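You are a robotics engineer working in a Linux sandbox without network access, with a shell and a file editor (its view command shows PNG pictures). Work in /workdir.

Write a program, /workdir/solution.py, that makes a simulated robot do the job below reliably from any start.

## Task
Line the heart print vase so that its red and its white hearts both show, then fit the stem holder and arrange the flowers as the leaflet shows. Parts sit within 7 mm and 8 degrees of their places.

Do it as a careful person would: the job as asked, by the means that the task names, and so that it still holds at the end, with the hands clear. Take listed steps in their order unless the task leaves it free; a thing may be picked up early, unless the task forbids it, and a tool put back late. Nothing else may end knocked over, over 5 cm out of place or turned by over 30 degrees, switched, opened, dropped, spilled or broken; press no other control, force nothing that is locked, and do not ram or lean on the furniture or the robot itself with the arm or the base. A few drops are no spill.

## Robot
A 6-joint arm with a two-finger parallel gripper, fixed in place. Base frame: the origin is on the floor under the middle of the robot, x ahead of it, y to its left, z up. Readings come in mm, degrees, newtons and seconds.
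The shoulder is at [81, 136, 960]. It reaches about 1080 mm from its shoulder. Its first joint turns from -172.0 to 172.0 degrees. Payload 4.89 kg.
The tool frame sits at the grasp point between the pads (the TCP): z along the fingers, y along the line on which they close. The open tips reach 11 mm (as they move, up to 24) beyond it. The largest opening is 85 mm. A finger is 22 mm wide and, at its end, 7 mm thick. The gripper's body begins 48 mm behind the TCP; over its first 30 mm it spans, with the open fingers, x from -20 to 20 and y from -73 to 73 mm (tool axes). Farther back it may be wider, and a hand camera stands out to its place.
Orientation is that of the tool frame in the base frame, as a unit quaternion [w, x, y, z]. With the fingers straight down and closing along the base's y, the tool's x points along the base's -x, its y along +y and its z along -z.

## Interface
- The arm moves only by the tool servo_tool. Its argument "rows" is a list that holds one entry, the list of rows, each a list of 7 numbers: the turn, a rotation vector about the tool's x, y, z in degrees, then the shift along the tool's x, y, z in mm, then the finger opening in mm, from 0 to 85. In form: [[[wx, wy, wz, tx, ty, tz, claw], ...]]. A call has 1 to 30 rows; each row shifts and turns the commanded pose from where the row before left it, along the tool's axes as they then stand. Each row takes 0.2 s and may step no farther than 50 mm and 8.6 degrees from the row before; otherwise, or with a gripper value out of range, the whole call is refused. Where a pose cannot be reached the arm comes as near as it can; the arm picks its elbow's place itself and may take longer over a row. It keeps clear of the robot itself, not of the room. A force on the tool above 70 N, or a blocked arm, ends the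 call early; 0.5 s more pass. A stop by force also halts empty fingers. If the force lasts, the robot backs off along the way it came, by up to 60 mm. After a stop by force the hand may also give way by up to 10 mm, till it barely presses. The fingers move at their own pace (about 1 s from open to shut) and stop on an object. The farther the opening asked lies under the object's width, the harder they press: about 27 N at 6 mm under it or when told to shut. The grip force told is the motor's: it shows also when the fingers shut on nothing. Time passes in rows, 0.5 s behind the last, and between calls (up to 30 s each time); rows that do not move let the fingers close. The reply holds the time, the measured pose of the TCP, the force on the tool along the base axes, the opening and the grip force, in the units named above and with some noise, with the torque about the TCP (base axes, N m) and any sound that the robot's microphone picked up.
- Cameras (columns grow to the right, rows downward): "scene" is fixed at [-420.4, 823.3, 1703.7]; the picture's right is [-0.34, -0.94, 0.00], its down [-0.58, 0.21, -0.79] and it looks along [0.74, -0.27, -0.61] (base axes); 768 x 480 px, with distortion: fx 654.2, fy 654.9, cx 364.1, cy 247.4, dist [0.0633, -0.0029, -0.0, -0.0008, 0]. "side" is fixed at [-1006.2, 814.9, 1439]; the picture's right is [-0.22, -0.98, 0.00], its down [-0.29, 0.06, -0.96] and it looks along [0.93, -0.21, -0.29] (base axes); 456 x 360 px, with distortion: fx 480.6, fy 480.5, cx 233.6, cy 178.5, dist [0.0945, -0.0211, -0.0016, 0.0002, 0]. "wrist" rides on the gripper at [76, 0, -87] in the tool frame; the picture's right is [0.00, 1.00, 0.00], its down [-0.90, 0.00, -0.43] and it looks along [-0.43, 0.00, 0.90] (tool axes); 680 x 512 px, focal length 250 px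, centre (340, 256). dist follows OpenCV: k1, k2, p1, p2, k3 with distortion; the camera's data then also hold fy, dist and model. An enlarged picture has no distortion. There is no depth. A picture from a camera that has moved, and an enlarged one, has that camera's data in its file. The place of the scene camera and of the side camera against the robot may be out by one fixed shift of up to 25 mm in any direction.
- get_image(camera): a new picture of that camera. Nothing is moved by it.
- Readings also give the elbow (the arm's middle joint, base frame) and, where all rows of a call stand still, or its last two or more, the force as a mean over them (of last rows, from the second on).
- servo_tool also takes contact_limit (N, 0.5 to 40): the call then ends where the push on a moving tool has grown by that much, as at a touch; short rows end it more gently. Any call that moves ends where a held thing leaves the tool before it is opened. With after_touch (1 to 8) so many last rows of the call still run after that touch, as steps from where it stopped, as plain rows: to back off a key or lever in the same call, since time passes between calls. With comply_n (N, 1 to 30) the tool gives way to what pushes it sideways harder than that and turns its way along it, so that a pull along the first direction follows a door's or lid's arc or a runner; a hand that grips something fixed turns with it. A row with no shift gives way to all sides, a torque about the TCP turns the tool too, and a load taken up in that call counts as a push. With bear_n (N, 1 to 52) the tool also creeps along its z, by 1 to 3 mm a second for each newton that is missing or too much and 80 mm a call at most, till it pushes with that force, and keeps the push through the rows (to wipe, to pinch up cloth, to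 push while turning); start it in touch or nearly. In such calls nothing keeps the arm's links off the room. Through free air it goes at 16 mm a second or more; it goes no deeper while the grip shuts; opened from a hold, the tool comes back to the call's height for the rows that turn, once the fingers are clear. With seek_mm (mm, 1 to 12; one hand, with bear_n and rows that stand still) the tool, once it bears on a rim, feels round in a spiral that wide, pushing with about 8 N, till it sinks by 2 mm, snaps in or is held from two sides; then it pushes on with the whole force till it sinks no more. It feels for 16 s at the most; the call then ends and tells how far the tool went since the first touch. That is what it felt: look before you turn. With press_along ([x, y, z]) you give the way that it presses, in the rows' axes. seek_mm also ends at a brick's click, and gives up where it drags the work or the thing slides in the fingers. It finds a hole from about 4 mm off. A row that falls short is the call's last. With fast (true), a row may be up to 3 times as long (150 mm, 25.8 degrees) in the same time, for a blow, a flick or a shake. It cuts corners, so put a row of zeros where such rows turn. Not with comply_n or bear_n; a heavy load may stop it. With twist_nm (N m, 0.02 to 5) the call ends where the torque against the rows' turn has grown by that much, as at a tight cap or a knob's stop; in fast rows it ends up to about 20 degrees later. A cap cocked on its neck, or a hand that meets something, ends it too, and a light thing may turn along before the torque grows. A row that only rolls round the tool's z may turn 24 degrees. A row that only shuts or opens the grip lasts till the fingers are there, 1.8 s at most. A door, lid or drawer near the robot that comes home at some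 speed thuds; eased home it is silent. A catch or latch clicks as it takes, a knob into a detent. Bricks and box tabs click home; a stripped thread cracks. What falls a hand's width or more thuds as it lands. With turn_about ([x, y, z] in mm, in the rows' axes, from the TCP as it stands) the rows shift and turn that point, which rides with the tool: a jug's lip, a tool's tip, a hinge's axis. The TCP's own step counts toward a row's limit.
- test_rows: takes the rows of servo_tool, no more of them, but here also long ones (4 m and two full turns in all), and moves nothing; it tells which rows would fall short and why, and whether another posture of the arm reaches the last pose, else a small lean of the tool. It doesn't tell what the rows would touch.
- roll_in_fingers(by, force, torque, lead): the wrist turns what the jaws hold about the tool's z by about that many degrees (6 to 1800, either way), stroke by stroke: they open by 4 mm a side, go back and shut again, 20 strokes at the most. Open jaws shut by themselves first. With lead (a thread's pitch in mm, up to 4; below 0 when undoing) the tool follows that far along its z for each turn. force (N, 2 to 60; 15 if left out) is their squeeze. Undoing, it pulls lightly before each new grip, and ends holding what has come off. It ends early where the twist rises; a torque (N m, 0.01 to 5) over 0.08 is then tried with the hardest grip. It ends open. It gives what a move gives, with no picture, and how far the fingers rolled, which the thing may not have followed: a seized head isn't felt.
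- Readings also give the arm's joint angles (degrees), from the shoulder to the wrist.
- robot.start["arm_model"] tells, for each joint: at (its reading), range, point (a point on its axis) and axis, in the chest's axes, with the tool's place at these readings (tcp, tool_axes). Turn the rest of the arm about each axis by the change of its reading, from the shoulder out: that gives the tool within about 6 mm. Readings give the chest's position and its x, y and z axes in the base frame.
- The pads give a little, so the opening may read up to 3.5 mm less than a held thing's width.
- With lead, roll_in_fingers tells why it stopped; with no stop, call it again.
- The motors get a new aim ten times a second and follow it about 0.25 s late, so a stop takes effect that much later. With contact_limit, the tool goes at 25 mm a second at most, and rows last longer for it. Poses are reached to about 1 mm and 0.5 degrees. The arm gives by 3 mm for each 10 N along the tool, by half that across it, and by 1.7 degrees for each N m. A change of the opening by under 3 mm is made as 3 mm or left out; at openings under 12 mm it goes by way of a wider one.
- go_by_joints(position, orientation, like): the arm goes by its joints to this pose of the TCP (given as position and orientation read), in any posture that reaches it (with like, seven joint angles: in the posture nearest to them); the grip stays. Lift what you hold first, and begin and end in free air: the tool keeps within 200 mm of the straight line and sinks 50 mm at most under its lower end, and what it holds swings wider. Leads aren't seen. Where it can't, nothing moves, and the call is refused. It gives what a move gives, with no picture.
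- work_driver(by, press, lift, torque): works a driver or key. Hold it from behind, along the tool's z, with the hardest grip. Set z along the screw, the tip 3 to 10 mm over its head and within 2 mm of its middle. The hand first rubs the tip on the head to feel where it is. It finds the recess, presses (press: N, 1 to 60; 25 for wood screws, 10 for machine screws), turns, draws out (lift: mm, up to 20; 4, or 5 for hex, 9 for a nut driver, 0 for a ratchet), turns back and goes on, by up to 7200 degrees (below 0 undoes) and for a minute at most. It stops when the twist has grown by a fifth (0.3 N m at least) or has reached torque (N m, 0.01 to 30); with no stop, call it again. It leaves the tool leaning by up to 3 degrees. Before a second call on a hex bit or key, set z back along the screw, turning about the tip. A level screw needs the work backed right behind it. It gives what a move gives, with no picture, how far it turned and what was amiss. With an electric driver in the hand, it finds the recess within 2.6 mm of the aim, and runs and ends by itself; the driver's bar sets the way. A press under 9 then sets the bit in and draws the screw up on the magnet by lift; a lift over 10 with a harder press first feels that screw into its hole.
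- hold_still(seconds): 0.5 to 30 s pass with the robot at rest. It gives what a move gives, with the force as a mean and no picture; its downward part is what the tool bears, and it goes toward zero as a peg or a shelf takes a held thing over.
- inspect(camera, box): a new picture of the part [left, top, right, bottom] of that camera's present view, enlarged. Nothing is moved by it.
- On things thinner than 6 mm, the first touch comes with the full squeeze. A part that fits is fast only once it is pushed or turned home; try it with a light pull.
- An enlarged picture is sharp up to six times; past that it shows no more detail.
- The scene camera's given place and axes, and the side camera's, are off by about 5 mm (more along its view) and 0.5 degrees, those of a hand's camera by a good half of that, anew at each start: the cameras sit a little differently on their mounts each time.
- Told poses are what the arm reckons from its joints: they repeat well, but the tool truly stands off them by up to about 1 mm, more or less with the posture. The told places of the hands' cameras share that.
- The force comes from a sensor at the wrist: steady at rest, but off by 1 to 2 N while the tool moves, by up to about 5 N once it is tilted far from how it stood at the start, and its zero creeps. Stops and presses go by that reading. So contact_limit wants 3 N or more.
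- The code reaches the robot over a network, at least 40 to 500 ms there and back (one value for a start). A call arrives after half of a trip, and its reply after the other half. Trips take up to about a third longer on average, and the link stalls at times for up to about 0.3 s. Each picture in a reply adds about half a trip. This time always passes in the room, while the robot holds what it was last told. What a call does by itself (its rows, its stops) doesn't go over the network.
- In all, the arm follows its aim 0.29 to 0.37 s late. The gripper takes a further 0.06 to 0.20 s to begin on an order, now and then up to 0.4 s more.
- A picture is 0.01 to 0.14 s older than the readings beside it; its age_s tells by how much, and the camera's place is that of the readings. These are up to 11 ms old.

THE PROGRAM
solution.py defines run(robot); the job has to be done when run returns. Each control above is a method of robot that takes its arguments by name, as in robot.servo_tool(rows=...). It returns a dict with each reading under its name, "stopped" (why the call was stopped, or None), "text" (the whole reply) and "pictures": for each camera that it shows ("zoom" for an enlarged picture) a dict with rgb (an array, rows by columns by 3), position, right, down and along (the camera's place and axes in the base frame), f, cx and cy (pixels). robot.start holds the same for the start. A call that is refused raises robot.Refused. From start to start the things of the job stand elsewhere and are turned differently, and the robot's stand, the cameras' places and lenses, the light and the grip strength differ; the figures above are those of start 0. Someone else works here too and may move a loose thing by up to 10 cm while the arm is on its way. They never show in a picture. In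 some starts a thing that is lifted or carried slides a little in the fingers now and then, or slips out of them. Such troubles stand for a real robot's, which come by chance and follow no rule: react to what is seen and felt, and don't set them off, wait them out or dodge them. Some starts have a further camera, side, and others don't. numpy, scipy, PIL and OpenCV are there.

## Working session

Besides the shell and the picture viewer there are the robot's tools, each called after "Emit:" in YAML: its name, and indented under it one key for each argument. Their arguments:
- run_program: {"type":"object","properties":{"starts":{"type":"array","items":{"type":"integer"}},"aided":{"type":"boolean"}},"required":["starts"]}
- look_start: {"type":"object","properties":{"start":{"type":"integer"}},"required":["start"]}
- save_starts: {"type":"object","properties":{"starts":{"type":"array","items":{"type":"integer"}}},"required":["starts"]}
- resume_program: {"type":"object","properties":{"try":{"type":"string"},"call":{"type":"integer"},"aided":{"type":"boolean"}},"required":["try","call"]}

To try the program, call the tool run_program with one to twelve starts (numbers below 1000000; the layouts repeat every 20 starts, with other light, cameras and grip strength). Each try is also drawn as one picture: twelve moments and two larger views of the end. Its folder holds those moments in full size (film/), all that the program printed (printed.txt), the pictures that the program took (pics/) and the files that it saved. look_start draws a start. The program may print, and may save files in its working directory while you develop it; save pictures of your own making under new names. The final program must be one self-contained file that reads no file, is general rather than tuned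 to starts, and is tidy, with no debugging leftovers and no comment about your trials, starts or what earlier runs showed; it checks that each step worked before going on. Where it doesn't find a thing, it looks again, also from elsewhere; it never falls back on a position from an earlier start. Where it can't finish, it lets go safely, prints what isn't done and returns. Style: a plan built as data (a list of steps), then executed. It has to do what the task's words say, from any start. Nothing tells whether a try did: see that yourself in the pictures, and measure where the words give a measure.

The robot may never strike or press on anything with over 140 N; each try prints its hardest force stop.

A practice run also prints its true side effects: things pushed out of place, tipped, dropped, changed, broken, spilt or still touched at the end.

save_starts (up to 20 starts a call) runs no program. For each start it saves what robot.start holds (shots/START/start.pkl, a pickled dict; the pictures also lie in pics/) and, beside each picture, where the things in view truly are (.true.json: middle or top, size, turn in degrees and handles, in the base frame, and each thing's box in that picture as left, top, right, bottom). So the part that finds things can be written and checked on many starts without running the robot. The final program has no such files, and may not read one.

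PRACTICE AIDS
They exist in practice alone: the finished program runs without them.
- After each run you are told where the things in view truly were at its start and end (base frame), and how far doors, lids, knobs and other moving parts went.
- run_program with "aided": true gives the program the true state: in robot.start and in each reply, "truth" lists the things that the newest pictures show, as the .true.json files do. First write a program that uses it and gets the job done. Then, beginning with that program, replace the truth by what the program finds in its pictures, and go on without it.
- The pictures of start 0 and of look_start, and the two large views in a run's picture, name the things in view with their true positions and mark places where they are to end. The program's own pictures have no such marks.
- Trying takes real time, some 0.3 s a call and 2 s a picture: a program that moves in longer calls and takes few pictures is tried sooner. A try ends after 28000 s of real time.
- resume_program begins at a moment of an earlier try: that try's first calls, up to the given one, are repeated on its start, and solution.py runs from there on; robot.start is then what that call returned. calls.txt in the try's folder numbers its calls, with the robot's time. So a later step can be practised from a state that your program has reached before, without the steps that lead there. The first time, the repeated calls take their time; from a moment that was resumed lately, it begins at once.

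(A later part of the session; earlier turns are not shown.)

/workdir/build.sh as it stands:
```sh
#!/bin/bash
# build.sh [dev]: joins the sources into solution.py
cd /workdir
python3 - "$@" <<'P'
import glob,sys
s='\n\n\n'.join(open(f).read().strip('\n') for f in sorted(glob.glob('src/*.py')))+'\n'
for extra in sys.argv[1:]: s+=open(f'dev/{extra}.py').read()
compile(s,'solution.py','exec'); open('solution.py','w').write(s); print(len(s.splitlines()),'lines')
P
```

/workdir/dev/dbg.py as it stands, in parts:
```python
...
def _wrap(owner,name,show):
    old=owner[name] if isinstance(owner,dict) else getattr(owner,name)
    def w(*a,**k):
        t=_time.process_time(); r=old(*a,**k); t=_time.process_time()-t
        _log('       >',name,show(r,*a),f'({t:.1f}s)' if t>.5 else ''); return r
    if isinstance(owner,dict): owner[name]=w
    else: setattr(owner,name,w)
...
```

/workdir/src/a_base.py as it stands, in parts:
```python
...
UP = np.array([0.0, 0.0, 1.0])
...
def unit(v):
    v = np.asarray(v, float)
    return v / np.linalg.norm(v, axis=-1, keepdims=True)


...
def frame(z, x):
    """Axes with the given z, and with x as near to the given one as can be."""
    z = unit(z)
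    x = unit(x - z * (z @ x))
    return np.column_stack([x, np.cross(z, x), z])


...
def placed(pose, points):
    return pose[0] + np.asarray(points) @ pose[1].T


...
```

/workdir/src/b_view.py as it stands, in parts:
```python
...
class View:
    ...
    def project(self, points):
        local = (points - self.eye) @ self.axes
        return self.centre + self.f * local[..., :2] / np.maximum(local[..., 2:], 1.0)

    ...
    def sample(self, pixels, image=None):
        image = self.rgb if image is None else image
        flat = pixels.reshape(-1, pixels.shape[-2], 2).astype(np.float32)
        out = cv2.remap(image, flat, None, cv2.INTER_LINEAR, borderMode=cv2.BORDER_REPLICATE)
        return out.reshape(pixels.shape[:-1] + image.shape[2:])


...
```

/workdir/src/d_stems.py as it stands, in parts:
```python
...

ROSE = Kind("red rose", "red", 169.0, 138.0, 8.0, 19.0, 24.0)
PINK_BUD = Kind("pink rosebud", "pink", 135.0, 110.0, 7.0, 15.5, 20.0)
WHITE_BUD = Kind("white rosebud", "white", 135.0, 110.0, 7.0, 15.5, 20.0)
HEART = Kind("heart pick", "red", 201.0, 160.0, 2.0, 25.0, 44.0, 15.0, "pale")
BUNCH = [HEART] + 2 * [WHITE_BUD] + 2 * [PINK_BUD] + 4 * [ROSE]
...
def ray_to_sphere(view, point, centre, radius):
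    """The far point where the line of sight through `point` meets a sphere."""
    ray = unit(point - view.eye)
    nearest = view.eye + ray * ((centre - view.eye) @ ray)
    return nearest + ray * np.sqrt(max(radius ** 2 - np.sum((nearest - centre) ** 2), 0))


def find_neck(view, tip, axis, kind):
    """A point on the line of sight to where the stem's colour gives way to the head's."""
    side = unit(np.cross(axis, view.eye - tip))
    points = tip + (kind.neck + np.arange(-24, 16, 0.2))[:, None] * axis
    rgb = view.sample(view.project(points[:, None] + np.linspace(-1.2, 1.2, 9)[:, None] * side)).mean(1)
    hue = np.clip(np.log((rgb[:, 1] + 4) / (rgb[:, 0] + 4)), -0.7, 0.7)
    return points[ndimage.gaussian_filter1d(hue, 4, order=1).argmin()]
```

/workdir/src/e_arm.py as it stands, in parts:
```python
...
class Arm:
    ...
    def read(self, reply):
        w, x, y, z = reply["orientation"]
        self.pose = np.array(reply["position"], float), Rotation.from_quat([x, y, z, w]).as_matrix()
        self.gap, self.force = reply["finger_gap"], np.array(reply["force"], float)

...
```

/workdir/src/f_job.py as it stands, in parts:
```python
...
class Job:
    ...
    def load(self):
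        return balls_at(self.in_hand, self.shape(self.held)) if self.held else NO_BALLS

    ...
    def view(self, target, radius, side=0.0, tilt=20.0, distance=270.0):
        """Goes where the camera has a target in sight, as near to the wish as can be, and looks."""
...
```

```bash
cd /workdir && sed -n 331,640p src/f_job.py; cat dev/dbg.py; cat dev/summ.py; cat dev/t15.py
```

```text
        self.find(self.vase)
        seat = np.append(self.vase.pose[0][:2], TABLE + VASE_FLOOR + LINER_HEIGHT), LEVEL
        view = self.arm.look(around(seat[0] - 40 * UP, 90))
        pose, quality = fit([view.tinted("pink")], liner_outline, seat, (2, 2, 0.5, 0.3, 0.3, 0.01))
        if quality < 0.4:
            raise Trouble("the liner is not seen in the vase")
        return pose

    def line_vase(self):
        if not self.held:
            self.find(self.vase)
            self.pick(self.liner, 14, 85, 69, 71)
        axes = turn((bearing(self.vase.pose[0]) + 180) * UP)
        rim = self.over_vase(LINER_HEIGHT + 25, axes)
        self.nest((rim + LINER_HEIGHT * UP, axes), LINER_HEIGHT, 14, 1.4, 3)
        tips = placed(self.arm.pose, finger_reach(self.arm.gap) * UP)
        self.arm.feel((rim[2] + 7 - tips[2]) * UP, 4, 5)
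        self.let_go(85, 50 * UP)
        self.liner.pose = self.see_lining()

    def fit_holder(self):
        off_centre = (self.liner.pose[0] - self.vase.pose[0]) * [1, 1, 0]
        if not self.held:
            self.pick(self.holder, 12 - KNOB_HEIGHT, 45, 14, 2 * KNOB_RADIUS)
        axes = self.best_turn(self.vase.pose[0] + FLANGE_THICK * UP)
        seat = self.over_vase(FLANGE_THICK + 55, axes) + FLANGE_THICK * UP, axes
        liner_below = VASE_HEIGHT - VASE_FLOOR - LINER_HEIGHT
        plug = HOLDER_DEPTH - FLANGE_THICK - liner_below
        self.nest(shifted(seat, off_centre / 2 + plug * UP), HOLDER_DEPTH, 11, 1.5, 4)
        for _ in range(3):
            self.nest(shifted(seat, SHOULDER_THICK * UP), FLANGE_THICK, SHOULDER_THICK, 0.8, 8)
            self.arm.feel(-8 * UP, 14, 1.5)
            self.see_held_part()
            if placed(self.arm.pose, self.in_hand[0])[2] < seat[0][2] + 3:
                break
        else:
            self.arm.shift(45 * UP, step=10)
            raise Trouble("the holder does not go home")
        self.let_go(45, 45 * UP)
        self.holder.height = seat[0][2]
        self.find(self.holder)

    def best_turn(self, position):
        """The holder's axes on the vase: the heart as square to the robot as the hand's room allows."""
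        best, most = None, -np.inf
        for yaw in bearing(position) - 90 + np.array([0, 10, 20, -10, 30]):
            holder = position, turn(yaw * UP)
            obstacles, least = balls_at(holder, self.holder.shape), 9.0
            for kind, angle in ARRANGEMENT:
                hole = Hole.of(holder, angle)
                least = min(least, self.ways_in(kind, hole, holder, obstacles)[0][0])
                obstacles = np.vstack([obstacles, balls_at(hole.stem_pose(holder[1][:, 0]), stem_balls(kind))])
            if least > most + 1:
                best, most = holder[1], least
        return best

    # ---- stems

    def rank_grasps(self, kind, stem, azimuths, leans, lift, obstacles, sight):
        """Ways to hold a stem and draw it out along itself, as (leeway, azimuth, lean), best first."""
        choices = list(itertools.product(azimuths, leans))
        poses = [grasp_pose(stem, kind, azimuth, lean) for azimuth, lean in choices]
        way = sweep(poses, lift * stem[1][:, 2])
        leeway = np.minimum(room(*way, 2 * kind.head + 10, obstacles), 2 * self.arm.spare_reach(*way))
        leeway = leeway.reshape(len(choices), -1).min(1)
        if sight:
            tip = placed(stem, sight * UP)
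            eyes = np.array([self.arm.eye_pose(shifted(pose, sight * stem[1][:, 2]))[0] for pose in poses])
            rays, others = unit(eyes - tip), obstacles[obstacles[:, 2] > tip[2] + 8]
            off = np.linalg.norm(np.cross(others[:, None, :3] - tip, rays), axis=-1) - others[:, 3:]
            leeway = np.minimum(leeway, off.min(0, initial=100) + 10)
        out = bearing(stem[0])
        return sorted(((gap, *choice) for gap, choice in zip(leeway, choices)), reverse=True,
                      key=lambda c: min(c[0], 20) - 0.1 * abs(c[2] - 33) - 0.02 * abs(c[1] - out))

    def ways_in(self, kind, hole, holder, obstacles, leans=range(25, 56, 6)):
        across = holder[1][:, 0]
        azimuths = ([bearing(across) + 90] if kind is HEART
                    else bearing(hole.mouth) + np.arange(-100, 101, 10))
        return self.rank_grasps(kind, hole.stem_pose(across), azimuths, leans, hole.depth + 18, obstacles,
                                0 if kind is HEART else hole.depth + 8)

    def ways_out(self, stem, lean):
        out = bearing(stem.pose[0])
        azimuths = ([out + wrap(bearing(stem.pose[1][:, 1]) - out, 180)] if stem.kind is HEART
                    else out + np.arange(-60, 61, 10))
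        return self.rank_grasps(stem.kind, stem.pose, azimuths, [lean], 50, self.obstacles(without=stem), 45)

    def see_standing(self, stem):
        """Measures a stem in the block, and tells whether it is there."""
        kind, sunk = stem.kind, BLOCK_HEIGHT - BLOCK_FLOOR
        top = placed(stem.pose, kind.length * UP)
        if kind is HEART:
            view = self.arm.look(around(top - 20 * UP, 45))
            pose, quality = max((fit([view], heart_edges, (stem.pose[0], stem.pose[1] @ turn(yaw * UP)),
                                     (1.5, 1.5, 0.5, 1.5, 1.5, 15), (6, 4, 2.5, 1.5, 1))
                                 for yaw in (0, -15, 15)), key=lambda found: found[1])
            if quality > 0.7:
                stem.pose = pose
            return quality > 0.7
        foot = placed(stem.pose, sunk * UP)
        view = self.arm.look(np.vstack([around(foot, 25), around(top - 20 * UP, 20)]))
        end, head, seen = trace(view, stem.pose, kind, sunk, 7)
        found = ray_to_plane(view, end, foot, UP)
        ahead = unit((found - view.eye) * [1, 1, 0])
        found += 2.3 * ahead
        if seen < 0.7 or head_colour(view, stem.pose, kind) != kind.colour or np.linalg.norm(found - foot) > 8:
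            return False
        axes = frame(head + ahead * ((found - foot) @ ahead) - found, stem.pose[1][:, 0])
        stem.pose = found - sunk * axes[:, 2], axes
        return True

    def take_stem(self, kind, angle):
        """Draws the nearest stem of a kind from the block, held as its hole calls for."""
        hole = Hole.of(self.holder.pose, angle)
        opening = 2 * kind.head + 14
        for attempt in range(4):
            if attempt or kind is HEART:
                self.find_stems()
            stem = min((s for s in self.stems if s.kind is kind and s.source is not None),
                       key=lambda s: np.linalg.norm(s.pose[0]))
            outs = {}
            for way in self.ways_in(kind, hole, self.holder.pose, self.obstacles()):
                if way[2] not in outs:
                    outs[way[2]] = way, self.ways_out(stem, way[2])[0]
            _, (_, azimuth, lean) = max(outs.values(), key=lambda ways: min(ways[0][0], ways[1][0], 14))
            self.travel(shifted(grasp_pose(stem.pose, kind, azimuth, lean), 45 * UP), opening)
            if not self.see_standing(stem):
                continue
            _, azimuth, lean = self.ways_out(stem, lean)[0] if kind is HEART else (_, azimuth, lean)
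            self.arm.settle(shifted(grasp_pose(stem.pose, kind, azimuth, lean), 45 * UP))
            if self.arm.feel(-45 * UP, 4, 5) or not (kind is HEART or self.see_standing(stem)):
                self.arm.shift(45 * UP)
                continue
            self.arm.settle(grasp_pose(stem.pose, kind, azimuth, lean))
            self.arm.grip(kind.squeeze)
            if self.arm.gap > kind.squeeze + 2:
                self.held, self.in_hand = stem, compose(invert(self.arm.pose), stem.pose)
                stem.source = None
                self.arm.shift(52 * stem.pose[1][:, 2], step=8)
                return lean
            self.arm.grip(opening)
            self.arm.shift(45 * UP)
        raise Trouble(f"no {kind.name} could be taken")

    def tip_seen(self, view, swing):
        """The held stem's pose as a picture shows it, and the share of it that is seen."""
        kind, pose = self.held.kind, compose(self.arm.pose, self.in_hand)
        end, head, seen = trace(view, pose, kind, 0, swing)
        end += 1.3 * frame(end - view.eye, pose[1][:, 2])[:, 0]
        tip = ray_to_sphere(view, end, head, kind.length - kind.hold)
        return (tip, frame(head - tip, pose[1][:, 0])), seen

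    def see_held_stem(self, axes):
        """Measures the held stem in front of the vase, where nothing hides it, till two looks agree."""
        kind, out = self.held.kind, heading(bearing(self.holder.pose[0]))
        for side, swing in ((60, 12), (35, 35), (80, 12), (10, 12), (60, 35), (35, 12)):
            tip = self.holder.pose[0] - 150 * out + side * np.cross(UP, out) + 25 * UP
            self.travel((tip - axes @ self.in_hand[0], axes))
            pose = compose(self.arm.pose, self.in_hand)
            view = self.arm.look(np.vstack([around(pose[0], 1.7 * swing), placed(pose, [kind.bare * UP])]))
            found, seen = self.tip_seen(view, swing)
            if seen > 0.8:
                self.in_hand = compose(invert(self.arm.pose), found)
                if np.linalg.norm(found[0] - pose[0]) < 3:
                    return
        raise Trouble(f"the {kind.name} is not seen in the fingers")

    def over_hole(self, angle, azimuth, lean, height):
        """The tool's pose that has the held stem in line with its hole."""
        hole = Hole.of(self.holder.pose, angle)
        across = self.holder.pose[1][:, 0]
        if self.held.kind is HEART:
            held = leaning(azimuth, lean) @ self.in_hand[1][:, 0]
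            across = across * np.sign(across @ held)
        else:
            across = leaning(azimuth, lean, hole.axis) @ self.in_hand[1][:, 0]
        return self.tool_for(hole.stem_pose(across, height))

    def aim(self, angle, azimuth, lean):
        """Brings the held stem's tip just over its hole."""
        kind, doubted = self.held.kind, None
        for _ in range(5):
            self.see_held_stem(self.over_hole(angle, azimuth, lean, 14)[1])
            self.travel(self.over_hole(angle, azimuth, lean, 14))
            pose = compose(self.arm.pose, self.in_hand)
            view = self.arm.look(np.vstack([placed(self.holder.pose, circle(FLANGE_RADIUS + 4, 0, 8)),
                                            placed(pose, [kind.bare * UP])]))
            if not self.refit(self.holder, [view]):
                self.arm.shift(40 * pose[1][:, 2])
                self.find(self.holder)
                continue
            found, seen = self.tip_seen(view, 8) if kind is not HEART else (pose, 0)
            confirmed = doubted is not None and np.linalg.norm(doubted - self.in_hand[0]) < 2
            if seen > 0.8 and 2.5 < np.linalg.norm(found[0] - pose[0]) < 16 and not confirmed:
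                doubted = self.in_hand[0]
                continue
            self.arm.settle(self.over_hole(angle, azimuth, lean, 5), self.in_hand[0])
            return
        raise Trouble(f"the {kind.name} could not be brought over its hole")

    def push_in(self, hole):
        """Lowers the held stem till it meets something, and gives its tip's depth in the hole."""
        def depth():
            return (hole.mouth - placed(self.arm.pose, self.in_hand[0])) @ hole.axis

        if depth() > 9 or not self.arm.feel((depth() - 9) * hole.axis, 3, 2):
            self.arm.feel((depth() - hole.depth - 10) * hole.axis, 3, 3)
        return depth()

    def take_again(self, stem, azimuth, lean):
        """Grips a stem that stands in the holder, with the open fingers already about its head."""
        self.arm.settle(grasp_pose(stem.pose, stem.kind, azimuth, lean))
        self.arm.grip(stem.kind.squeeze)
        self.held, self.in_hand = stem, compose(invert(self.arm.pose), stem.pose)

    def plant(self, kind, angle):
        if not self.held:
            self.lean = self.take_stem(kind, angle)
        stem, depths = self.held, []
        for _ in range(6):
            hole = Hole.of(self.holder.pose, angle)
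            _, azimuth, lean = self.ways_in(kind, hole, self.holder.pose, self.obstacles(), [self.lean])[0]
            self.aim(angle, azimuth, lean)
            hole = Hole.of(self.holder.pose, angle)
            depth = self.push_in(hole)
            if abs(depth - hole.depth - 1) < 4:
                break
            if depth > 15 and any(abs(depth - before) < 5 for before in depths):
                # It is in its hole, but binds or has slid in the fingers: a fresh grip frees it.
                self.arm.grip(2 * kind.head + 10)
                stem.pose = hole.stem_pose(self.holder.pose[1][:, 0], -min(depth, hole.depth))
                self.take_again(stem, azimuth, lean)
                self.push_in(hole)
                break
            depths.append(depth)
            self.arm.shift((depth + 14) * hole.axis, step=10)
        else:
            raise Trouble(f"the {kind.name} does not go into its hole")
        self.let_go(2 * kind.head + 10, 45 * hole.axis)
        stem.pose = hole.stem_pose(self.holder.pose[1][:, 0])

    def square_heart(self):
        """Turns the heart in its hole till it lies along the line of two opposite holes."""
        heart = next(stem for stem in self.stems if stem.kind is HEART)
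        wanted = bearing(self.holder.pose[1][:, 0])
        for _ in range(4):
            azimuth = wanted + 90 + wrap(bearing(heart.pose[1][:, 0]) - wanted, 180)
            self.travel(shifted(grasp_pose(heart.pose, HEART, azimuth, 31), 45 * UP), 2 * HEART.head + 10)
            if not self.see_standing(heart):
                raise Trouble("the heart is not seen in the holder")
            error = wrap(bearing(heart.pose[1][:, 0]) - wanted, 180)
            if abs(error) < 3:
                return
            self.arm.settle(shifted(grasp_pose(heart.pose, HEART, wanted + 90 + error, 31), 45 * UP))
            self.arm.feel(-45 * UP, 4, 5)
            self.take_again(heart, wanted + 90 + error, 31)
            self.arm.move(self.tool_for((heart.pose[0], heart.pose[1] @ turn(-error * UP))))
            self.let_go(2 * HEART.head + 10, 45 * UP)
        raise Trouble("the heart stays askew")

    def stand_clear(self):
        self.view(self.holder.pose[0] + 80 * UP, 140, 0, 35, 380)


# ---------------------------------------------------------------- the plan

# The leaflet's view from above: angles run anticlockwise from the heart's long axis.
ARRANGEMENT = [(HEART, None), (WHITE_BUD, 45), (WHITE_BUD, 225), (PINK_BUD, 135), (PINK_BUD, 315),
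               (ROSE, 90), (ROSE, 0), (ROSE, 180), (ROSE, 270)]

PLAN = [("find the kit", Job.survey, ()),
        ("line the vase with the pink liner", Job.line_vase, ()),
        ("fit the stem holder", Job.fit_holder, ()),
        ("put the heart pick in the middle hole", Job.plant, ARRANGEMENT[0]),
        ("square the heart with the holes", Job.square_heart, ()),
        *((f"put a {kind.name} in the hole at {angle} degrees", Job.plant, (kind, angle))
          for kind, angle in ARRANGEMENT[1:]),
        ("take the hand clear", Job.stand_clear, ())]


def run(robot):
    job = Job(robot)
    for number, (name, action, arguments) in enumerate(PLAN):
        try:
            action(job, *arguments)
        except (Trouble, robot.Refused) as trouble:
            print(f"Could not {name}: {trouble}.")
            print("Not done:", "; ".join(step[0] for step in PLAN[number:]))
            return
    print("All done.")


# ================= development wrapper (not part of the final program)
import pickle as _pk, sys as _sys, time as _time, traceback as _tb
np.set_printoptions(precision=1, suppress=True, linewidth=200)
_LOG=open('log.txt','w'); _N=[0]; _TRUTH=[None]; _ALL=[]
def _log(*a): print(*a,file=_LOG,flush=True)
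def _caller():
    f=_sys._getframe(2); out=[]
    while f:
        n=f.f_code.co_name
        if not n.startswith('_') and n not in('run','<module>','send','move','shift','<listcomp>','w') and 'self' in f.f_locals: out.append(n)
        f=f.f_back
    return '<'.join(out[:3])
class _Robot:
    def __init__(s,r): s.r=r; s.start=r.start; s.Refused=r.Refused
    def __getattr__(s,n):
        def w(**k):
            _N[0]+=1; l=getattr(s.r,n)(**k)
            if 'truth' in l and l['truth']:
                _TRUTH[0]=l['truth']; _ALL.append((_N[0],l['truth'])); _pk.dump(_ALL,open('truths.pkl','wb'))
            if 'position' in l:
                _log(f"{_N[0]:3d} {l['clock']:6.1f} {_caller():34s}",len(k['rows'][0]) if 'rows' in k else n,np.array(l['position']),'F',np.array(l['force']),'g',l['finger_gap'],l['finger_force'],(l['stopped'] or '')[:70],l.get('sound','') or '',*[x for x in l if x.startswith('out of')])
            else: _log(f"{_N[0]:3d}        {_caller():34s}",n,k.get('box',''))
            return l
        return w
def _true(name,near=None):
    ts=[t for t in (_TRUTH[0] or []) if name in t['name'] and 'centre' in t]
    if near is not None: ts=sorted(ts,key=lambda t:np.linalg.norm(np.array(t['centre'])-near))[:1]
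    return [(t['centre'],t['yaw'],t['tilt'],t['foot_top_z']) for t in ts]
def _wrap(owner,name,show):
    old=owner[name] if isinstance(owner,dict) else getattr(owner,name)
    def w(*a,**k):
        t=_time.process_time(); r=old(*a,**k); t=_time.process_time()-t
        _log('       >',name,show(r,*a),f'({t:.1f}s)' if t>.5 else ''); return r
    if isinstance(owner,dict): owner[name]=w
    else: setattr(owner,name,w)
_G=globals()
_wrap(_G,'fit',lambda r,v,m,p,*a:f'{getattr(m,"func",m).__name__} {r[0][0]} d{r[0][0]-p[0]} turn{turn_of(r[0][1]@p[1].T)} q={r[1]:.2f}')
_wrap(_G,'trace',lambda r,v,s,k,e,sw:f'{k.name} end{s[1].T@(r[0]-s[0])} head{s[1].T@(r[1]-s[0])} seen={r[2]:.2f}')
_wrap(_G,'calibrate',lambda r,*a:f'mount {r[0][0]} {turn_of(r[0][1])} holder {r[1][0]} err {r[2]:.2f}')
_wrap(_G,'find_block',lambda r,*a:f"{r[0][0]} yaw {bearing(r[0][1][:,0]):.0f} {' '.join(f'{k.name[0]}{r[2][h]:.2f}' for h,k in r[1].items())}")
_wrap(Arm,'route',lambda r,*a:' '.join(str(p[0].round()) for p in r))
_wrap(Job,'best_turn',lambda r,*a:f'yaw {bearing(r[:,0]):.0f}')
def _held(r,j,*a):
    p=compose(j.arm.pose,j.in_hand); k=getattr(j.held,'kind',None)
    mid=placed(p,k.length/2*UP) if k else p[0]
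    return f'in hand {j.in_hand[0]} axis {j.in_hand[1][:,2]*57.3} | at {p[0]} mid {mid} true {_true(k.name if k else j.held.name.split()[-1],mid)}'
_wrap(Job,'tip_seen',lambda r,j,*a:f'{r[0][0]-placed(j.arm.pose,j.in_hand[0])}'); _wrap(_G,'heart_print',lambda r,*a:f'{r.max():.2f}'); _wrap(Job,'see_held_stem',_held); _wrap(Job,'see_held_part',_held)
_wrap(_G,'lip_centre',lambda r,v,p:f'{r[0]} d{r[0]-p} {r[1]:.2f}'); _wrap(Job,'push_in',lambda r,*a:f'depth {r:.1f}')
_wrap(Job,'nest',lambda r,j,p,*a:f'in at {placed(j.arm.pose,j.in_hand[0])-p[0]}')
_wrap(Job,'take_stem',lambda r,j,k,a:f'{k.name} {a} lean {r}')
_T0=_time.time()
def _state(j):
    d={k:v for k,v in j.__dict__.items() if k not in('robot','arm')}
    def enc(v):
        if isinstance(v,Part): return ('part',v.name,{k:x for k,x in v.__dict__.items() if k not in('edges','guesses')})
        if isinstance(v,Stem): return ('stem',v.kind.name,{k:x for k,x in v.__dict__.items() if k!='kind'})
        if isinstance(v,list): return ('list',[enc(x) for x in v])
        return ('raw',v)
    return {k:enc(v) for k,v in d.items()},j.arm.mount,j.arm.opening
def _restore(j,st):
    def dec(e,old=None):
        if e[0]=='part': old.__dict__.update(e[2]); return old
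        if e[0]=='stem': x=Stem({k.name:k for k in BUNCH}[e[1]],None); x.__dict__.update(e[2]); return x
        if e[0]=='list': return [dec(x) for x in e[1]]
        return e[1]
    for k,e in st[0].items(): setattr(j,k,dec(e,getattr(j,k,None)))
    j.arm.mount,j.arm.opening=st[1:]
_RESUME=[None]
def _step(i,f):
    def w(j,*a):
        if _RESUME[0] is not None: _restore(j,_pk.loads(_RESUME[0])); _RESUME[0]=None
        if j.held is None: _pk.dump(_state(j),open(f'state{i}.pkl','wb'))
        _log(f'=== step {i} {f.__name__} {[getattr(x,"name",x) for x in a]} after call {_N[0]} wall {_time.time()-_T0:.0f}s cpu {_time.process_time():.0f}s')
        try: return f(j,*a)
        except Exception as e: _log('!!!',repr(e)); raise
    return w
PLAN=[(n,_step(i,f),a) for i,(n,f,a) in enumerate(PLAN)]
_run=run
def run(robot):
    try: _run(_Robot(robot))
    except Exception: print(_tb.format_exc()[-1500:])
import sys,glob,re,pickle,os,numpy as np
np.set_printoptions(precision=1,suppress=True)
V=lambda s:np.array(re.split('[ ,]+',s.strip()),float)
for d in sorted(glob.glob(f'runs/{sys.argv[1]}*')):
    if not os.path.exists(d+'/log.txt'): continue
    L=open(d+'/log.txt').read().split('\n'); out=[]; n=0; looks=0
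    for i,l in enumerate(L):
        if l.startswith('=== step'): out.append('|'+l.split()[2]); looks=0
        elif 'feel<nest' in l: n+=1
        elif '> nest' in l: v=V(re.search(r'\[(.*?)\]',l).group(1)); out.append(f'n{n}({v[0]:.1f},{v[1]:.1f})'); n=0
        elif '> lip_centre' in l: out.append('lip'+l.split()[-1] if not l.endswith('s) ') else 'lip'+l.split()[-2])
        elif '> push_in' in l: out.append('d'+l.split()[3].split('.')[0])
        elif '> tip_seen' in l:
            e=np.linalg.norm(V(re.search(r'\[(.*?)\]',l).group(1))); free='see_held_stem' in L[i-2]; s=float(L[i-1].split('seen=')[1][:4])
            if e>2.5 or s<.8: out.append(f"{'F' if free else 'H'}{e:.0f}{'?' if s<.8 else ''}")
        elif '> find_block' in l: out.append('B')
        elif 'look<overview' in l: out.append('o')
        elif 'take_again' in l and 'grip<' in l: out.append('REGRIP')
        elif l.startswith('!!!'): out.append(l)
        elif 'thud' in l or 'left the tool' in l: out.append('SND:'+l[-60:])
    print(d[5:],' '.join(out))
    if os.path.exists(d+'/truths.pkl'):
        T=pickle.load(open(d+'/truths.pkl','rb')); last={}
        for c,t in T:
            for x in t:
                if x['name'] in('heart print vase','red card liner','white card liner') or 'block' in x['name'] or 'board' in x['name']:
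                    p=np.array(x['centre']); 
                    if x['name'] in last and np.linalg.norm(p-last[x['name']])>4: print('    moved',c,x['name'],p-last[x['name']])
                    last[x['name']]=p
import sys; sys.path.insert(0,'dev')
from ld import *
from t13 import truth
src(globals())
import re
def logged(run):
    z=sorted(glob.glob(f'runs/{run}/pics/*zoom.png')); L=[l for l in open(f'runs/{run}/log.txt') if ' inspect ' in l]
    return list(zip(z,L))
def mount_of(run):
    return pickle.load(open(f'runs/{run}/state1.pkl','rb'))[1]
def lip(view,pose,r=41.0,b=1.5,z=-1.5):
    points,tangents=ring_edge(r,z*UP,90)
    sight=(placed(pose,points)-view.eye)@pose[1]
    across=b*unit(np.cross(sight,tangents))
    return join_edges([(points+across,tangents),(points-across,tangents)])
if __name__=='__main__':
  ims=[]
  for s in (3,4,6,7,9,10):
    run=f'020_start{s}'; m=mount_of(run); c=np.array(truth(s,'heart print vase')['centre'],float); c[2]=905
    out=[]
    for f,l in logged(run)[7:]:
        if len(out)>=1: break
        v=View(load(f),m,None)
        for model in (vase_edges,lip):
          for sz in (.5,5):
            p,q=fit([v],model,(c,LEVEL),(3,3,sz,.1,.1,.01),(2,1.2,.8,.6))
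            out.append(f'{p[0]-c} {q:.2f}')
        u=v.project(c); im=cv2.resize(v.rgb[:,:,::-1].astype(np.uint8),None,fx=1,fy=1)
        ims.append(cv2.resize(cv2.getRectSubPix(draw(v,p,(lip(v,p)[0][::3],)),(280,220),tuple(map(float,u))),None,fx=2,fy=2))
    print(s,*out)
  sheet(ims,3)
```

```bash
cd /workdir && cat dev/t21.py dev/ld.py dev/t13.py dev/x3.py; ls runs | tail -30
```

```text
import sys; sys.path.insert(0,'dev')
from t15 import *
K={k.name:k for k in BUNCH}; out={n:[] for n in K}
for s in range(11,19):
    run=f'030_start{s}'; m=mount_of(run); T=dict(pickle.load(open(f'runs/{run}/truths.pkl','rb')))
    txt=open(f'runs/{run}/log.txt').read().split('\n')
    for f,l in logged(run):
        if 'see_standing<take' not in l: continue
        i=txt.index(l.rstrip('\n')); k=HEART if 'heart' in txt[i+1] else K[re.search('trace (.*?) end',txt[i+1]).group(1)]
        tcp=np.array(re.search(r'\[(.*?)\]',[x for x in txt[:i] if ' F [' in x][-1]).group(1).split(),float)
        v=View(load(f),m,None); c=int(l.split()[0])
        ts=[np.array(t['centre']) for t in T[c] if t['name']==k.name]; t=min(ts,key=lambda p:np.linalg.norm((p-tcp)[:2]))
        tip=np.array([*t[:2],763.]); pose=(tip,LEVEL)
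        if k is not HEART:
            end,head,seen=trace(v,pose,k,37,7); foot=ray_to_plane(v,end,tip+37*UP,UP); ah=unit((foot-v.eye)*[1,1,0]); foot+=2.3*ah
            ax=unit(head+ah*((foot-tip)@ah)-foot); d=(foot-tip)@ah; tip=foot-37*ax
        else: ax=UP; d=0
        p=find_neck(v,tip,ax,k); r=unit(p-v.eye); cot=-(r@ax)/np.linalg.norm(np.cross(r,ax))
        out[k.name].append(((p-tip)@ax,cot,d))
for n,a in out.items():
    a=np.array(a); print((abs(a[:,2]+.8)>=2.5).sum(),end=" "); a=a[abs(a[:,2]+.8)<2.5]; A=np.column_stack([np.ones(len(a)),-a[:,1]]); x=np.linalg.lstsq(A,a[:,0],rcond=None)[0]
    print(n,len(a),'h,rho',x,'sd %.2f'%np.std(A@x-a[:,0]),'cot',np.percentile(a[:,1],[0,25,50,75,100]),'foot-true',a[:,2].mean().round(2),a[:,2].std().round(2))
    o=np.argsort(a[:,1]); print('   ',[f'{b[:,1].mean():.2f}:{b[:,0].mean():.1f}±{b[:,0].std():.1f}' for b in np.array_split(a[o],5 if len(a)>10 else 1)])
import glob,pickle,sys,time
import numpy as np
np.set_printoptions(precision=2, suppress=True, linewidth=170)
def src(g,pat='src/[a-e]_*.py'):
    for f in sorted(glob.glob('/workdir/'+pat)): exec(compile(open(f).read(),f,'exec'),g)
def datasets():
    for f in sorted(glob.glob('/workdir/runs/013_*/data.pkl')):
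        d=pickle.load(open(f,'rb')); d['name']=f.split('/')[-2]; yield d
def tr(d,n): return [t for k,t in d['truth'].items() if k[0]==n]
NOM=(np.zeros(3),np.eye(3))
import cv2
def draw(view,pose,edges,col=(0,255,0),im=None):
    im=np.ascontiguousarray(view.rgb[:,:,::-1].astype(np.uint8)) if im is None else im
    P=pose[0]+edges[0]@pose[1].T
    for u in view.project(P): cv2.circle(im,(int(round(u[0]*16)),int(round(u[1]*16))),12,col,-1,cv2.LINE_AA,4)
    return im
def sheet(ims,cols,out='/workdir/v/a.png',sc=1):
    h=max(i.shape[0] for i in ims); w=max(i.shape[1] for i in ims)
    ims=[np.pad(i if i.ndim==3 else np.dstack([i]*3),((0,h-i.shape[0]),(0,w-i.shape[1]),(0,0))) for i in ims]
    while len(ims)%cols: ims.append(np.zeros_like(ims[0]))
    m=np.vstack([np.hstack(ims[i:i+cols]) for i in range(0,len(ims),cols)])
    cv2.imwrite(out,cv2.resize(m,None,fx=sc,fy=sc,interpolation=cv2.INTER_AREA) if sc!=1 else m)
import json
def load(f):
    d=json.load(open(f[:-4]+'.json')); d['rgb']=np.ascontiguousarray(cv2.imread(f)[:,:,::-1]); return d
def pics(run): return sorted(glob.glob(f'/workdir/runs/{run}*/pics/*zoom.png'))
import sys; sys.path.insert(0,'dev')
from ld import *
src(globals())
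def truth(n,name):
    for c in ('scene','side','wrist'):
        try:
            for t in json.load(open(f'shots/{n%20}/pics/000_{c}.true.json'))['things']:
                if t['name']==name: return t
        except FileNotFoundError: pass
def overviews():
    for d in sorted(glob.glob('runs/018_start*'))+['runs/017_start8']:
        n=int(d.split('start')[1]); yield n,[View(load(f),NOM,None) for f in sorted(glob.glob(d+'/pics/*zoom.png'))[:3]]
    for d in datasets(): yield int(d['name'].split('start')[1]),[View(d[k]['pic'],NOM,None) for k in ('s0','s1','s2')]
if __name__=='__main__':
    ims=[]
    for n,views in overviews():
        v=views[1]; c=np.array(truth(n,'heart print vase')['centre']); u=v.project(c).astype(int)
        r,g,b=np.moveaxis(v.rgb+4,-1,0)
        red=(r-np.maximum(g,b)*1.3)/(r+30)
        k=cv2.getStructuringElement(cv2.MORPH_ELLIPSE,(13,13))
        th=cv2.morphologyEx(red,cv2.MORPH_TOPHAT,k)
        cut=lambda a:cv2.getRectSubPix(np.ascontiguousarray(a),(170,200),tuple(map(float,u)))
        ims+= [cut(v.rgb[:,:,::-1].astype(np.uint8)),cut(np.clip(th*700,0,255).astype(np.uint8))]
    sheet(ims,10)
def run(robot):
    np.set_printoptions(precision=1,suppress=True)
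    arm=Arm(robot); arm.opening=24
    start=arm.pose
    def truth():
        t=robot.get_image(camera='wrist')['truth']
        x=min((x for x in t if x['name']=='red rose'),key=lambda x:np.linalg.norm(x['centre']-arm.pose[0]))
        return (x['centre']-arm.pose[0])@arm.pose[1],x['yaw'],x['tilt']
    print(*truth())
    for rep in range(14):
        arm.move(shifted(start,np.array([-80,-60,120])),shifted(start,np.array([60,-150,100])),start)
        print(*truth(),arm.gap)
018_start1
018_start2
018_start3
018_start4
018_start5
019_start2
020_start10
020_start3
020_start4
020_start6
020_start7
020_start9
021_start9
022_start9
023_start9
024_start9
025_start9
026_start9
027_start9
028_start9
029_start9
030_start11
030_start12
030_start13
030_start14
030_start15
030_start16
030_start17
030_start18
031_start13
```

```bash
cd /workdir && python3 - <<'P'
import re
p='src/d_stems.py'; s=open(p).read()
s=s.replace('"red", 169.0, 138.0, 8.0,','"red", 169.0, 137.7, 10.3,').replace('135.0, 110.0, 7.0,','135.0, 107.5, 8.5,').replace('201.0, 160.0, 2.0,','201.0, 160.5, 4.0,')
old=s[s.index('def find_neck'):]
new='''def neck_shift(view, tip, axis, kind):
    """How much farther up a supposed stem than expected its colour gives way to the head's."""
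    side, sight = unit(np.cross(axis, view.eye - tip)), unit(view.eye - tip - kind.neck * axis)
    hidden = kind.collar * (sight @ axis) / np.linalg.norm(np.cross(sight, axis))
    shifts = np.arange(-18, 18, 0.2)
    points = tip + (kind.neck - hidden + shifts)[:, None] * axis
    rgb = view.sample(view.project(points[:, None] + np.linspace(-1.2, 1.2, 9)[:, None] * side)).mean(1)
    hue = np.clip(np.log((rgb[:, 1] + 4) / (rgb[:, 0] + 4)), -0.7, 0.7)
    return shifts[ndimage.gaussian_filter1d(hue, 4, order=1).argmin()]
'''
s=s.replace(old,new); open(p,'w').write(s)
P
cat > dev/t22.py <<'P'
import sys; sys.path.insert(0,'dev')
from t15 import *
# moved things before they were taken
for d in sorted(glob.glob('runs/0[23]0_start*')):
    try: T=pickle.load(open(d+'/truths.pkl','rb'))
    except FileNotFoundError: continue
    txt=open(d+'/log.txt').read().split('\n')
    g=[int(l.split()[0]) for l in txt if 'grip<pick' in l]
    out=[]
    for name,lim in (('pink card liner',g[0]),('stem holder',g[-1])):
        ps=[np.array(x['centre']) for c,t in T if c<lim for x in t if name.split()[0] in x['name'] and name.split()[-1] in x['name']]
        out.append(np.ptp(ps,axis=0) if ps else None)
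    print(d,out)
print({x['name'] for c,t in T for x in t})
P
python3 dev/t22.py; grep -n "see_held_stem\|tip_seen\|push_in" runs/030_start13/log.txt | sed -n 1,40p | cut -c1-260
```

```text
runs/030_start11 [array([0., 0., 0.]), array([0., 0., 0.])]
runs/030_start12 [array([0., 0., 0.]), array([0., 0., 0.])]
runs/030_start13 [array([0., 0., 0.]), array([55., 57.,  0.])]
runs/030_start14 [array([0., 0., 0.]), array([0., 0., 0.])]
runs/030_start15 [array([0., 0., 0.]), array([0., 0., 0.])]
runs/030_start16 [array([0., 0., 0.]), array([0., 0., 0.])]
runs/030_start17 [array([0., 0., 0.]), array([0., 0., 0.])]
runs/030_start18 [array([30.,  6.,  0.]), array([0., 0., 0.])]
{'pink card liner', 'heart print vase', 'heart pick', 'red card liner', 'stem block', 'white rosebud', 'pink rosebud', 'liner board', 'butterfly box flap', 'gem bowl', 'white paper strip', 'white paper sheet', 'white card liner', 'stem holder', 'string art plaque', 'red rose', 'teaspoon', 'leaflet'}
183: 88  137.2 travel<see_held_stem<aim           14 [ 353.9  579.5 1134.5] F [1.6 1.7 0.2] g 49.6 17.9  
184: 89        look<see_held_stem<aim             inspect [242, 90, 437, 237]
186:       > tip_seen [-3.2  2.9  0. ] 
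188: 90  138.4 travel<see_held_stem<aim           1 [ 376.   560.9 1133.7] F [1.8 1.4 0.7] g 49.6 18.1  
189: 91        look<see_held_stem<aim             inspect [222, 44, 479, 237]
191:       > tip_seen [0.2 0.3 0. ] 
192:       > see_held_stem in hand [ 96.1   5.1 171.2] axis [-29.7  -0.9 -49. ] | at [376.4 569.7 937.5] mid [ 377.3  568.5 1038. ] true [([378.0, 567.0, 1038.0], -32.0, 1, [936.0, 1139.0])] (0.7s)
199: 95  143.8 feel<push_in<plant                 7 [ 491.5  661.3 1118.9] F [1.4 2.  0.6] g 49.6 17.6  
200: 96  146.9 feel<push_in<plant                 13 [ 490.8  662.4 1090.2] F [1.5 2.1 1.2] g 49.6 18.2 stopped in row 12: the force on the tool changed by as much as was ask 
201:       > push_in depth 38.0 
237:117  179.3 travel<see_held_stem<aim           12 [ 401.4  582.9 1061.4] F [2.  0.5 3.1] g 24.3 10.3  
238:118        look<see_held_stem<aim             inspect [250, 98, 418, 224]
240:       > tip_seen [-1.2  1.1  0.3] 
241:       > see_held_stem in hand [ 82.5  -0.4 103.1] axis [-38.5   0.5 -42.4] | at [356.  584.3 937.4] mid [ 376.8  586.9 1001.6] true [([377.0, 587.0, 1001.0], 31.0, 18, [931.0, 1072.0])] 
248:       > tip_seen [ 0.  -0.1 -0. ] 
251:123  186.9 feel<push_in<plant                 7 [ 562.5  672.4 1028.7] F [1.9 0.6 3.5] g 24.3 10.6  
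252:124  189.8 feel<push_in<plant                 12 [ 555.1  671.  1004.7] F [1.9 1.  4.3] g 24.3 10.2 stopped in row 11: the force on the tool changed by as much as was ask 
253:       > push_in depth 33.5 
269:134  209.2 travel<see_held_stem<aim           11 [ 311.   572.6 1062.4] F [2.4 1.3 1. ] g 24.3 8.6  
270:135        look<see_held_stem<aim             inspect [273, 134, 404, 233]
272:       > tip_seen [-0.1  1.   0. ] 
273:       > see_held_stem in hand [ 62.5   1.5 117.9] axis [-29.1  -0.4 -49.4] | at [355.2 585.2 937.1] mid [ 334.6  581.2 1001.2] true [([335.0, 581.0, 1002.0], -38.0, 17, [931.0, 1072.0])] 
280:       > tip_seen [-0. -0. -0.] 
282:139  214.9 feel<push_in<plant                 8 [ 426.7  654.8 1028.8] F [2.1 1.3 0.5] g 24.3 8.8  
283:140  217.7 feel<push_in<plant                 12 [ 435.1  656.7 1005.8] F [2.4 1.4 1.2] g 24.3 8.4 stopped in row 11: the force on the tool changed by as much as was ask 
284:       > push_in depth 33.4 
301:151  237.0 travel<see_held_stem<aim           9 [ 342.9  626.8 1063. ] F [ 1.6 -1.8  0. ] g 24.3 9.9  
302:152        look<see_held_stem<aim             inspect [254, 97, 423, 224]
304:       > tip_seen [ 0.7 -0.2  0.1] 
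305:       > see_held_stem in hand [ 83.2   0.3 103. ] axis [-38.7  -0.  -42.3] | at [357.9 585.3 938.2] mid [ 354.3  605.7 1002.4] true [([354.0, 606.0, 1003.0], -100.0, 18, [932.0, 1073.0])] 
312:       > tip_seen [-0.2 -0.4  0.1] 
314:156  243.2 feel<push_in<plant                 8 [ 477.   733.2 1029. ] F [ 0.8 -0.8  0.6] g 24.3 10.1  
315:157  246.0 feel<push_in<plant                 12 [ 478.7  724.6 1005.7] F [ 1.2 -1.8  1.3] g 24.3 9.7 stopped in row 11: the force on the tool changed by as much as was ask 
316:       > push_in depth 33.6 
332:167  267.3 travel<see_held_stem<aim           13 [ 360.6  539.3 1063.8] F [2.6 2.2 1.1] g 23.9 9.9  
333:168        look<see_held_stem<aim             inspect [280, 151, 397, 238]
335:       > tip_seen [0.1 0.7 0.2] 
336:       > see_held_stem in hand [ 51.7   0.5 123.8] axis [-24.    0.1 -52. ] | at [357.2 585.  937.8] mid [ 359.8  564.2 1001.9] true [([360.0, 564.0, 1002.0], 34.0, 18, [931.0, 1072.0])] 
343:       > tip_seen [0.3 0.1 0. ] 
345:172  273.2 feel<push_in<plant                 8 [ 502.6  600.2 1029.8] F [2.  1.8 1.3] g 23.9 10.0  
```

```bash
cd /workdir && python3 - <<'P'
p='src/f_job.py'; s=open(p).read()
old='''        tip = ray_to_sphere(view, end, head, kind.length - kind.hold)
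        return (tip, frame(head - tip, pose[1][:, 0])), seen
'''
new='''        tip = ray_to_sphere(view, end, head, kind.length - kind.hold)
        for _ in range(2):
            head = head + unit(head - tip) * neck_shift(view, tip, unit(head - tip), kind)
            tip = ray_to_sphere(view, end, head, kind.length - kind.hold)
        return (tip, frame(head - tip, pose[1][:, 0])), seen
'''
assert old in s; s=s.replace(old,new)
s=s.replace("placed(pose, [kind.bare * UP])","placed(pose, [(kind.neck + 10) * UP])")
open(p,'w').write(s)
p='dev/dbg.py'; s=open(p).read()
s=s.replace("_wrap(Job,'tip_seen',","_wrap(_G,'neck_shift',lambda r,*a:f'{r:.1f}'); _wrap(Job,'tip_seen',")
open(p,'w').write(s)
p='dev/summ.py'; s=open(p).read()
s=s.replace("free='see_held_stem' in L[i-2]; s=float(L[i-1].split('seen=')[1][:4])","k=max(j for j in range(i) if 'seen=' in L[j]); free='see_held_stem' in L[k-1]; s=float(L[k].split('seen=')[1][:4])")
s=s.replace("if x['name'] in('heart print vase','red card liner','white card liner') or","if (x['name']=='pink card liner' and c<G[0]) or (x['name']=='stem holder' and c<G[-1]) or x['name'] in('heart print vase','red card liner','white card liner') or")
s=s.replace("last={}\n","last={}; G=[int(l.split()[0]) for l in L if 'grip<pick' in l] or [999]\n")
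open(p,'w').write(s)
P
./build.sh dbg; python3 dev/summ.py 030
```

```text
1546 lines
030_start11 |0 o o o B |1 SND:row 3: the held thing left the tool; the commanded pose is   lip0.24 n1(0.3,-0.3) |2 lip0.54 n1(-0.7,-0.4) n13(-1.2,-1.3) |3 B d38 |4 |5 d34 |6 d33 |7 d34 |8 d34 |9 H31 d34 |10 d33 |11 d34 |12 d34 |13
030_start12 |0 o o o B |1 SND:row 3: the held thing left the tool; the commanded pose is   lip0.28 n1(0.6,-0.2) |2 lip0.47 n1(0.3,-0.2) n4(-0.2,0.4) |3 B d38 |4 |5 d33 |6 d32 |7 d33 |8 d32 |9 d33 |10 d33 |11 d33 |12 d33 |13
030_start13 |0 o o o B |1 lip0.39 n1(-0.9,-1.0) |2 lip0.45 n1(-0.1,-0.9) n5(-0.3,-0.6) |3 B F4 d38 |4 REGRIP |5 d33 |6 d33 |7 d33 |8 d33 |9 H4 F4 d33 |10 H8 F8 d35 |11 d32 |12 H9 F8 d35 |13
    moved 42 stem holder [37. 37.  0.]
    moved 43 stem holder [3. 4. 0.]
    moved 44 stem holder [15. 16.  0.]
030_start14 |0 o o o B |1 lip0.43 n1(0.9,0.5) |2 lip0.35 n1(0.4,-0.4) n1(0.2,-0.1) |3 B d37 |4 |5 d33 |6 d33 |7 d33 |8 d33 |9 H9? d26 H9? d24 REGRIP d24 |10 d32 |11 d33 |12 d32 |13
030_start15 |0 o o o B |1 lip0.28 n1(0.0,-1.1) |2 lip0.34 n1(-0.1,-0.5) n1(0.7,0.1) |3 B d38 |4 |5 d34 |6 d33 |7 d33 |8 d33 |9 d34 |10 d33 |11 d34 |12 d34 |13
030_start16 |0 o o o B |1 lip0.35 n1(-0.4,-0.2) |2 lip0.46 n1(-0.7,-0.6) n1(-0.0,0.3) |3 B d38 |4 |5 d34 |6 d34 |7 d34 |8 d34 |9 H9? d34 |10 d34 |11 d34 |12 d32 |13
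030_start17 |0 o o o B |1 lip0.40 n1(0.9,0.5) |2 lip0.41 n1(-0.1,-0.0) n14(0.6,1.5) n1(-0.1,0.1) |3 B d37 |4 |5 d34 |6 d33 |7 d33 |8 d33 |9 H54 d34 |10 F4 d37 |11 d34 |12 d33 |13
030_start18 |0 o o o B |1 lip0.33 n1(0.2,-0.9) |2 lip0.53 n1(-0.1,-1.0) n9(0.6,-0.3) |3 B d38 |4 |5 d34 |6 d34 |7 d34 |8 d34 |9 H76 d35 |10 F7 d36 |11 H3 H5 H4 d0 F7 H6 F7 d35 |12 d34 |13
    moved 20 pink card liner [-30.   6.   0.]
```

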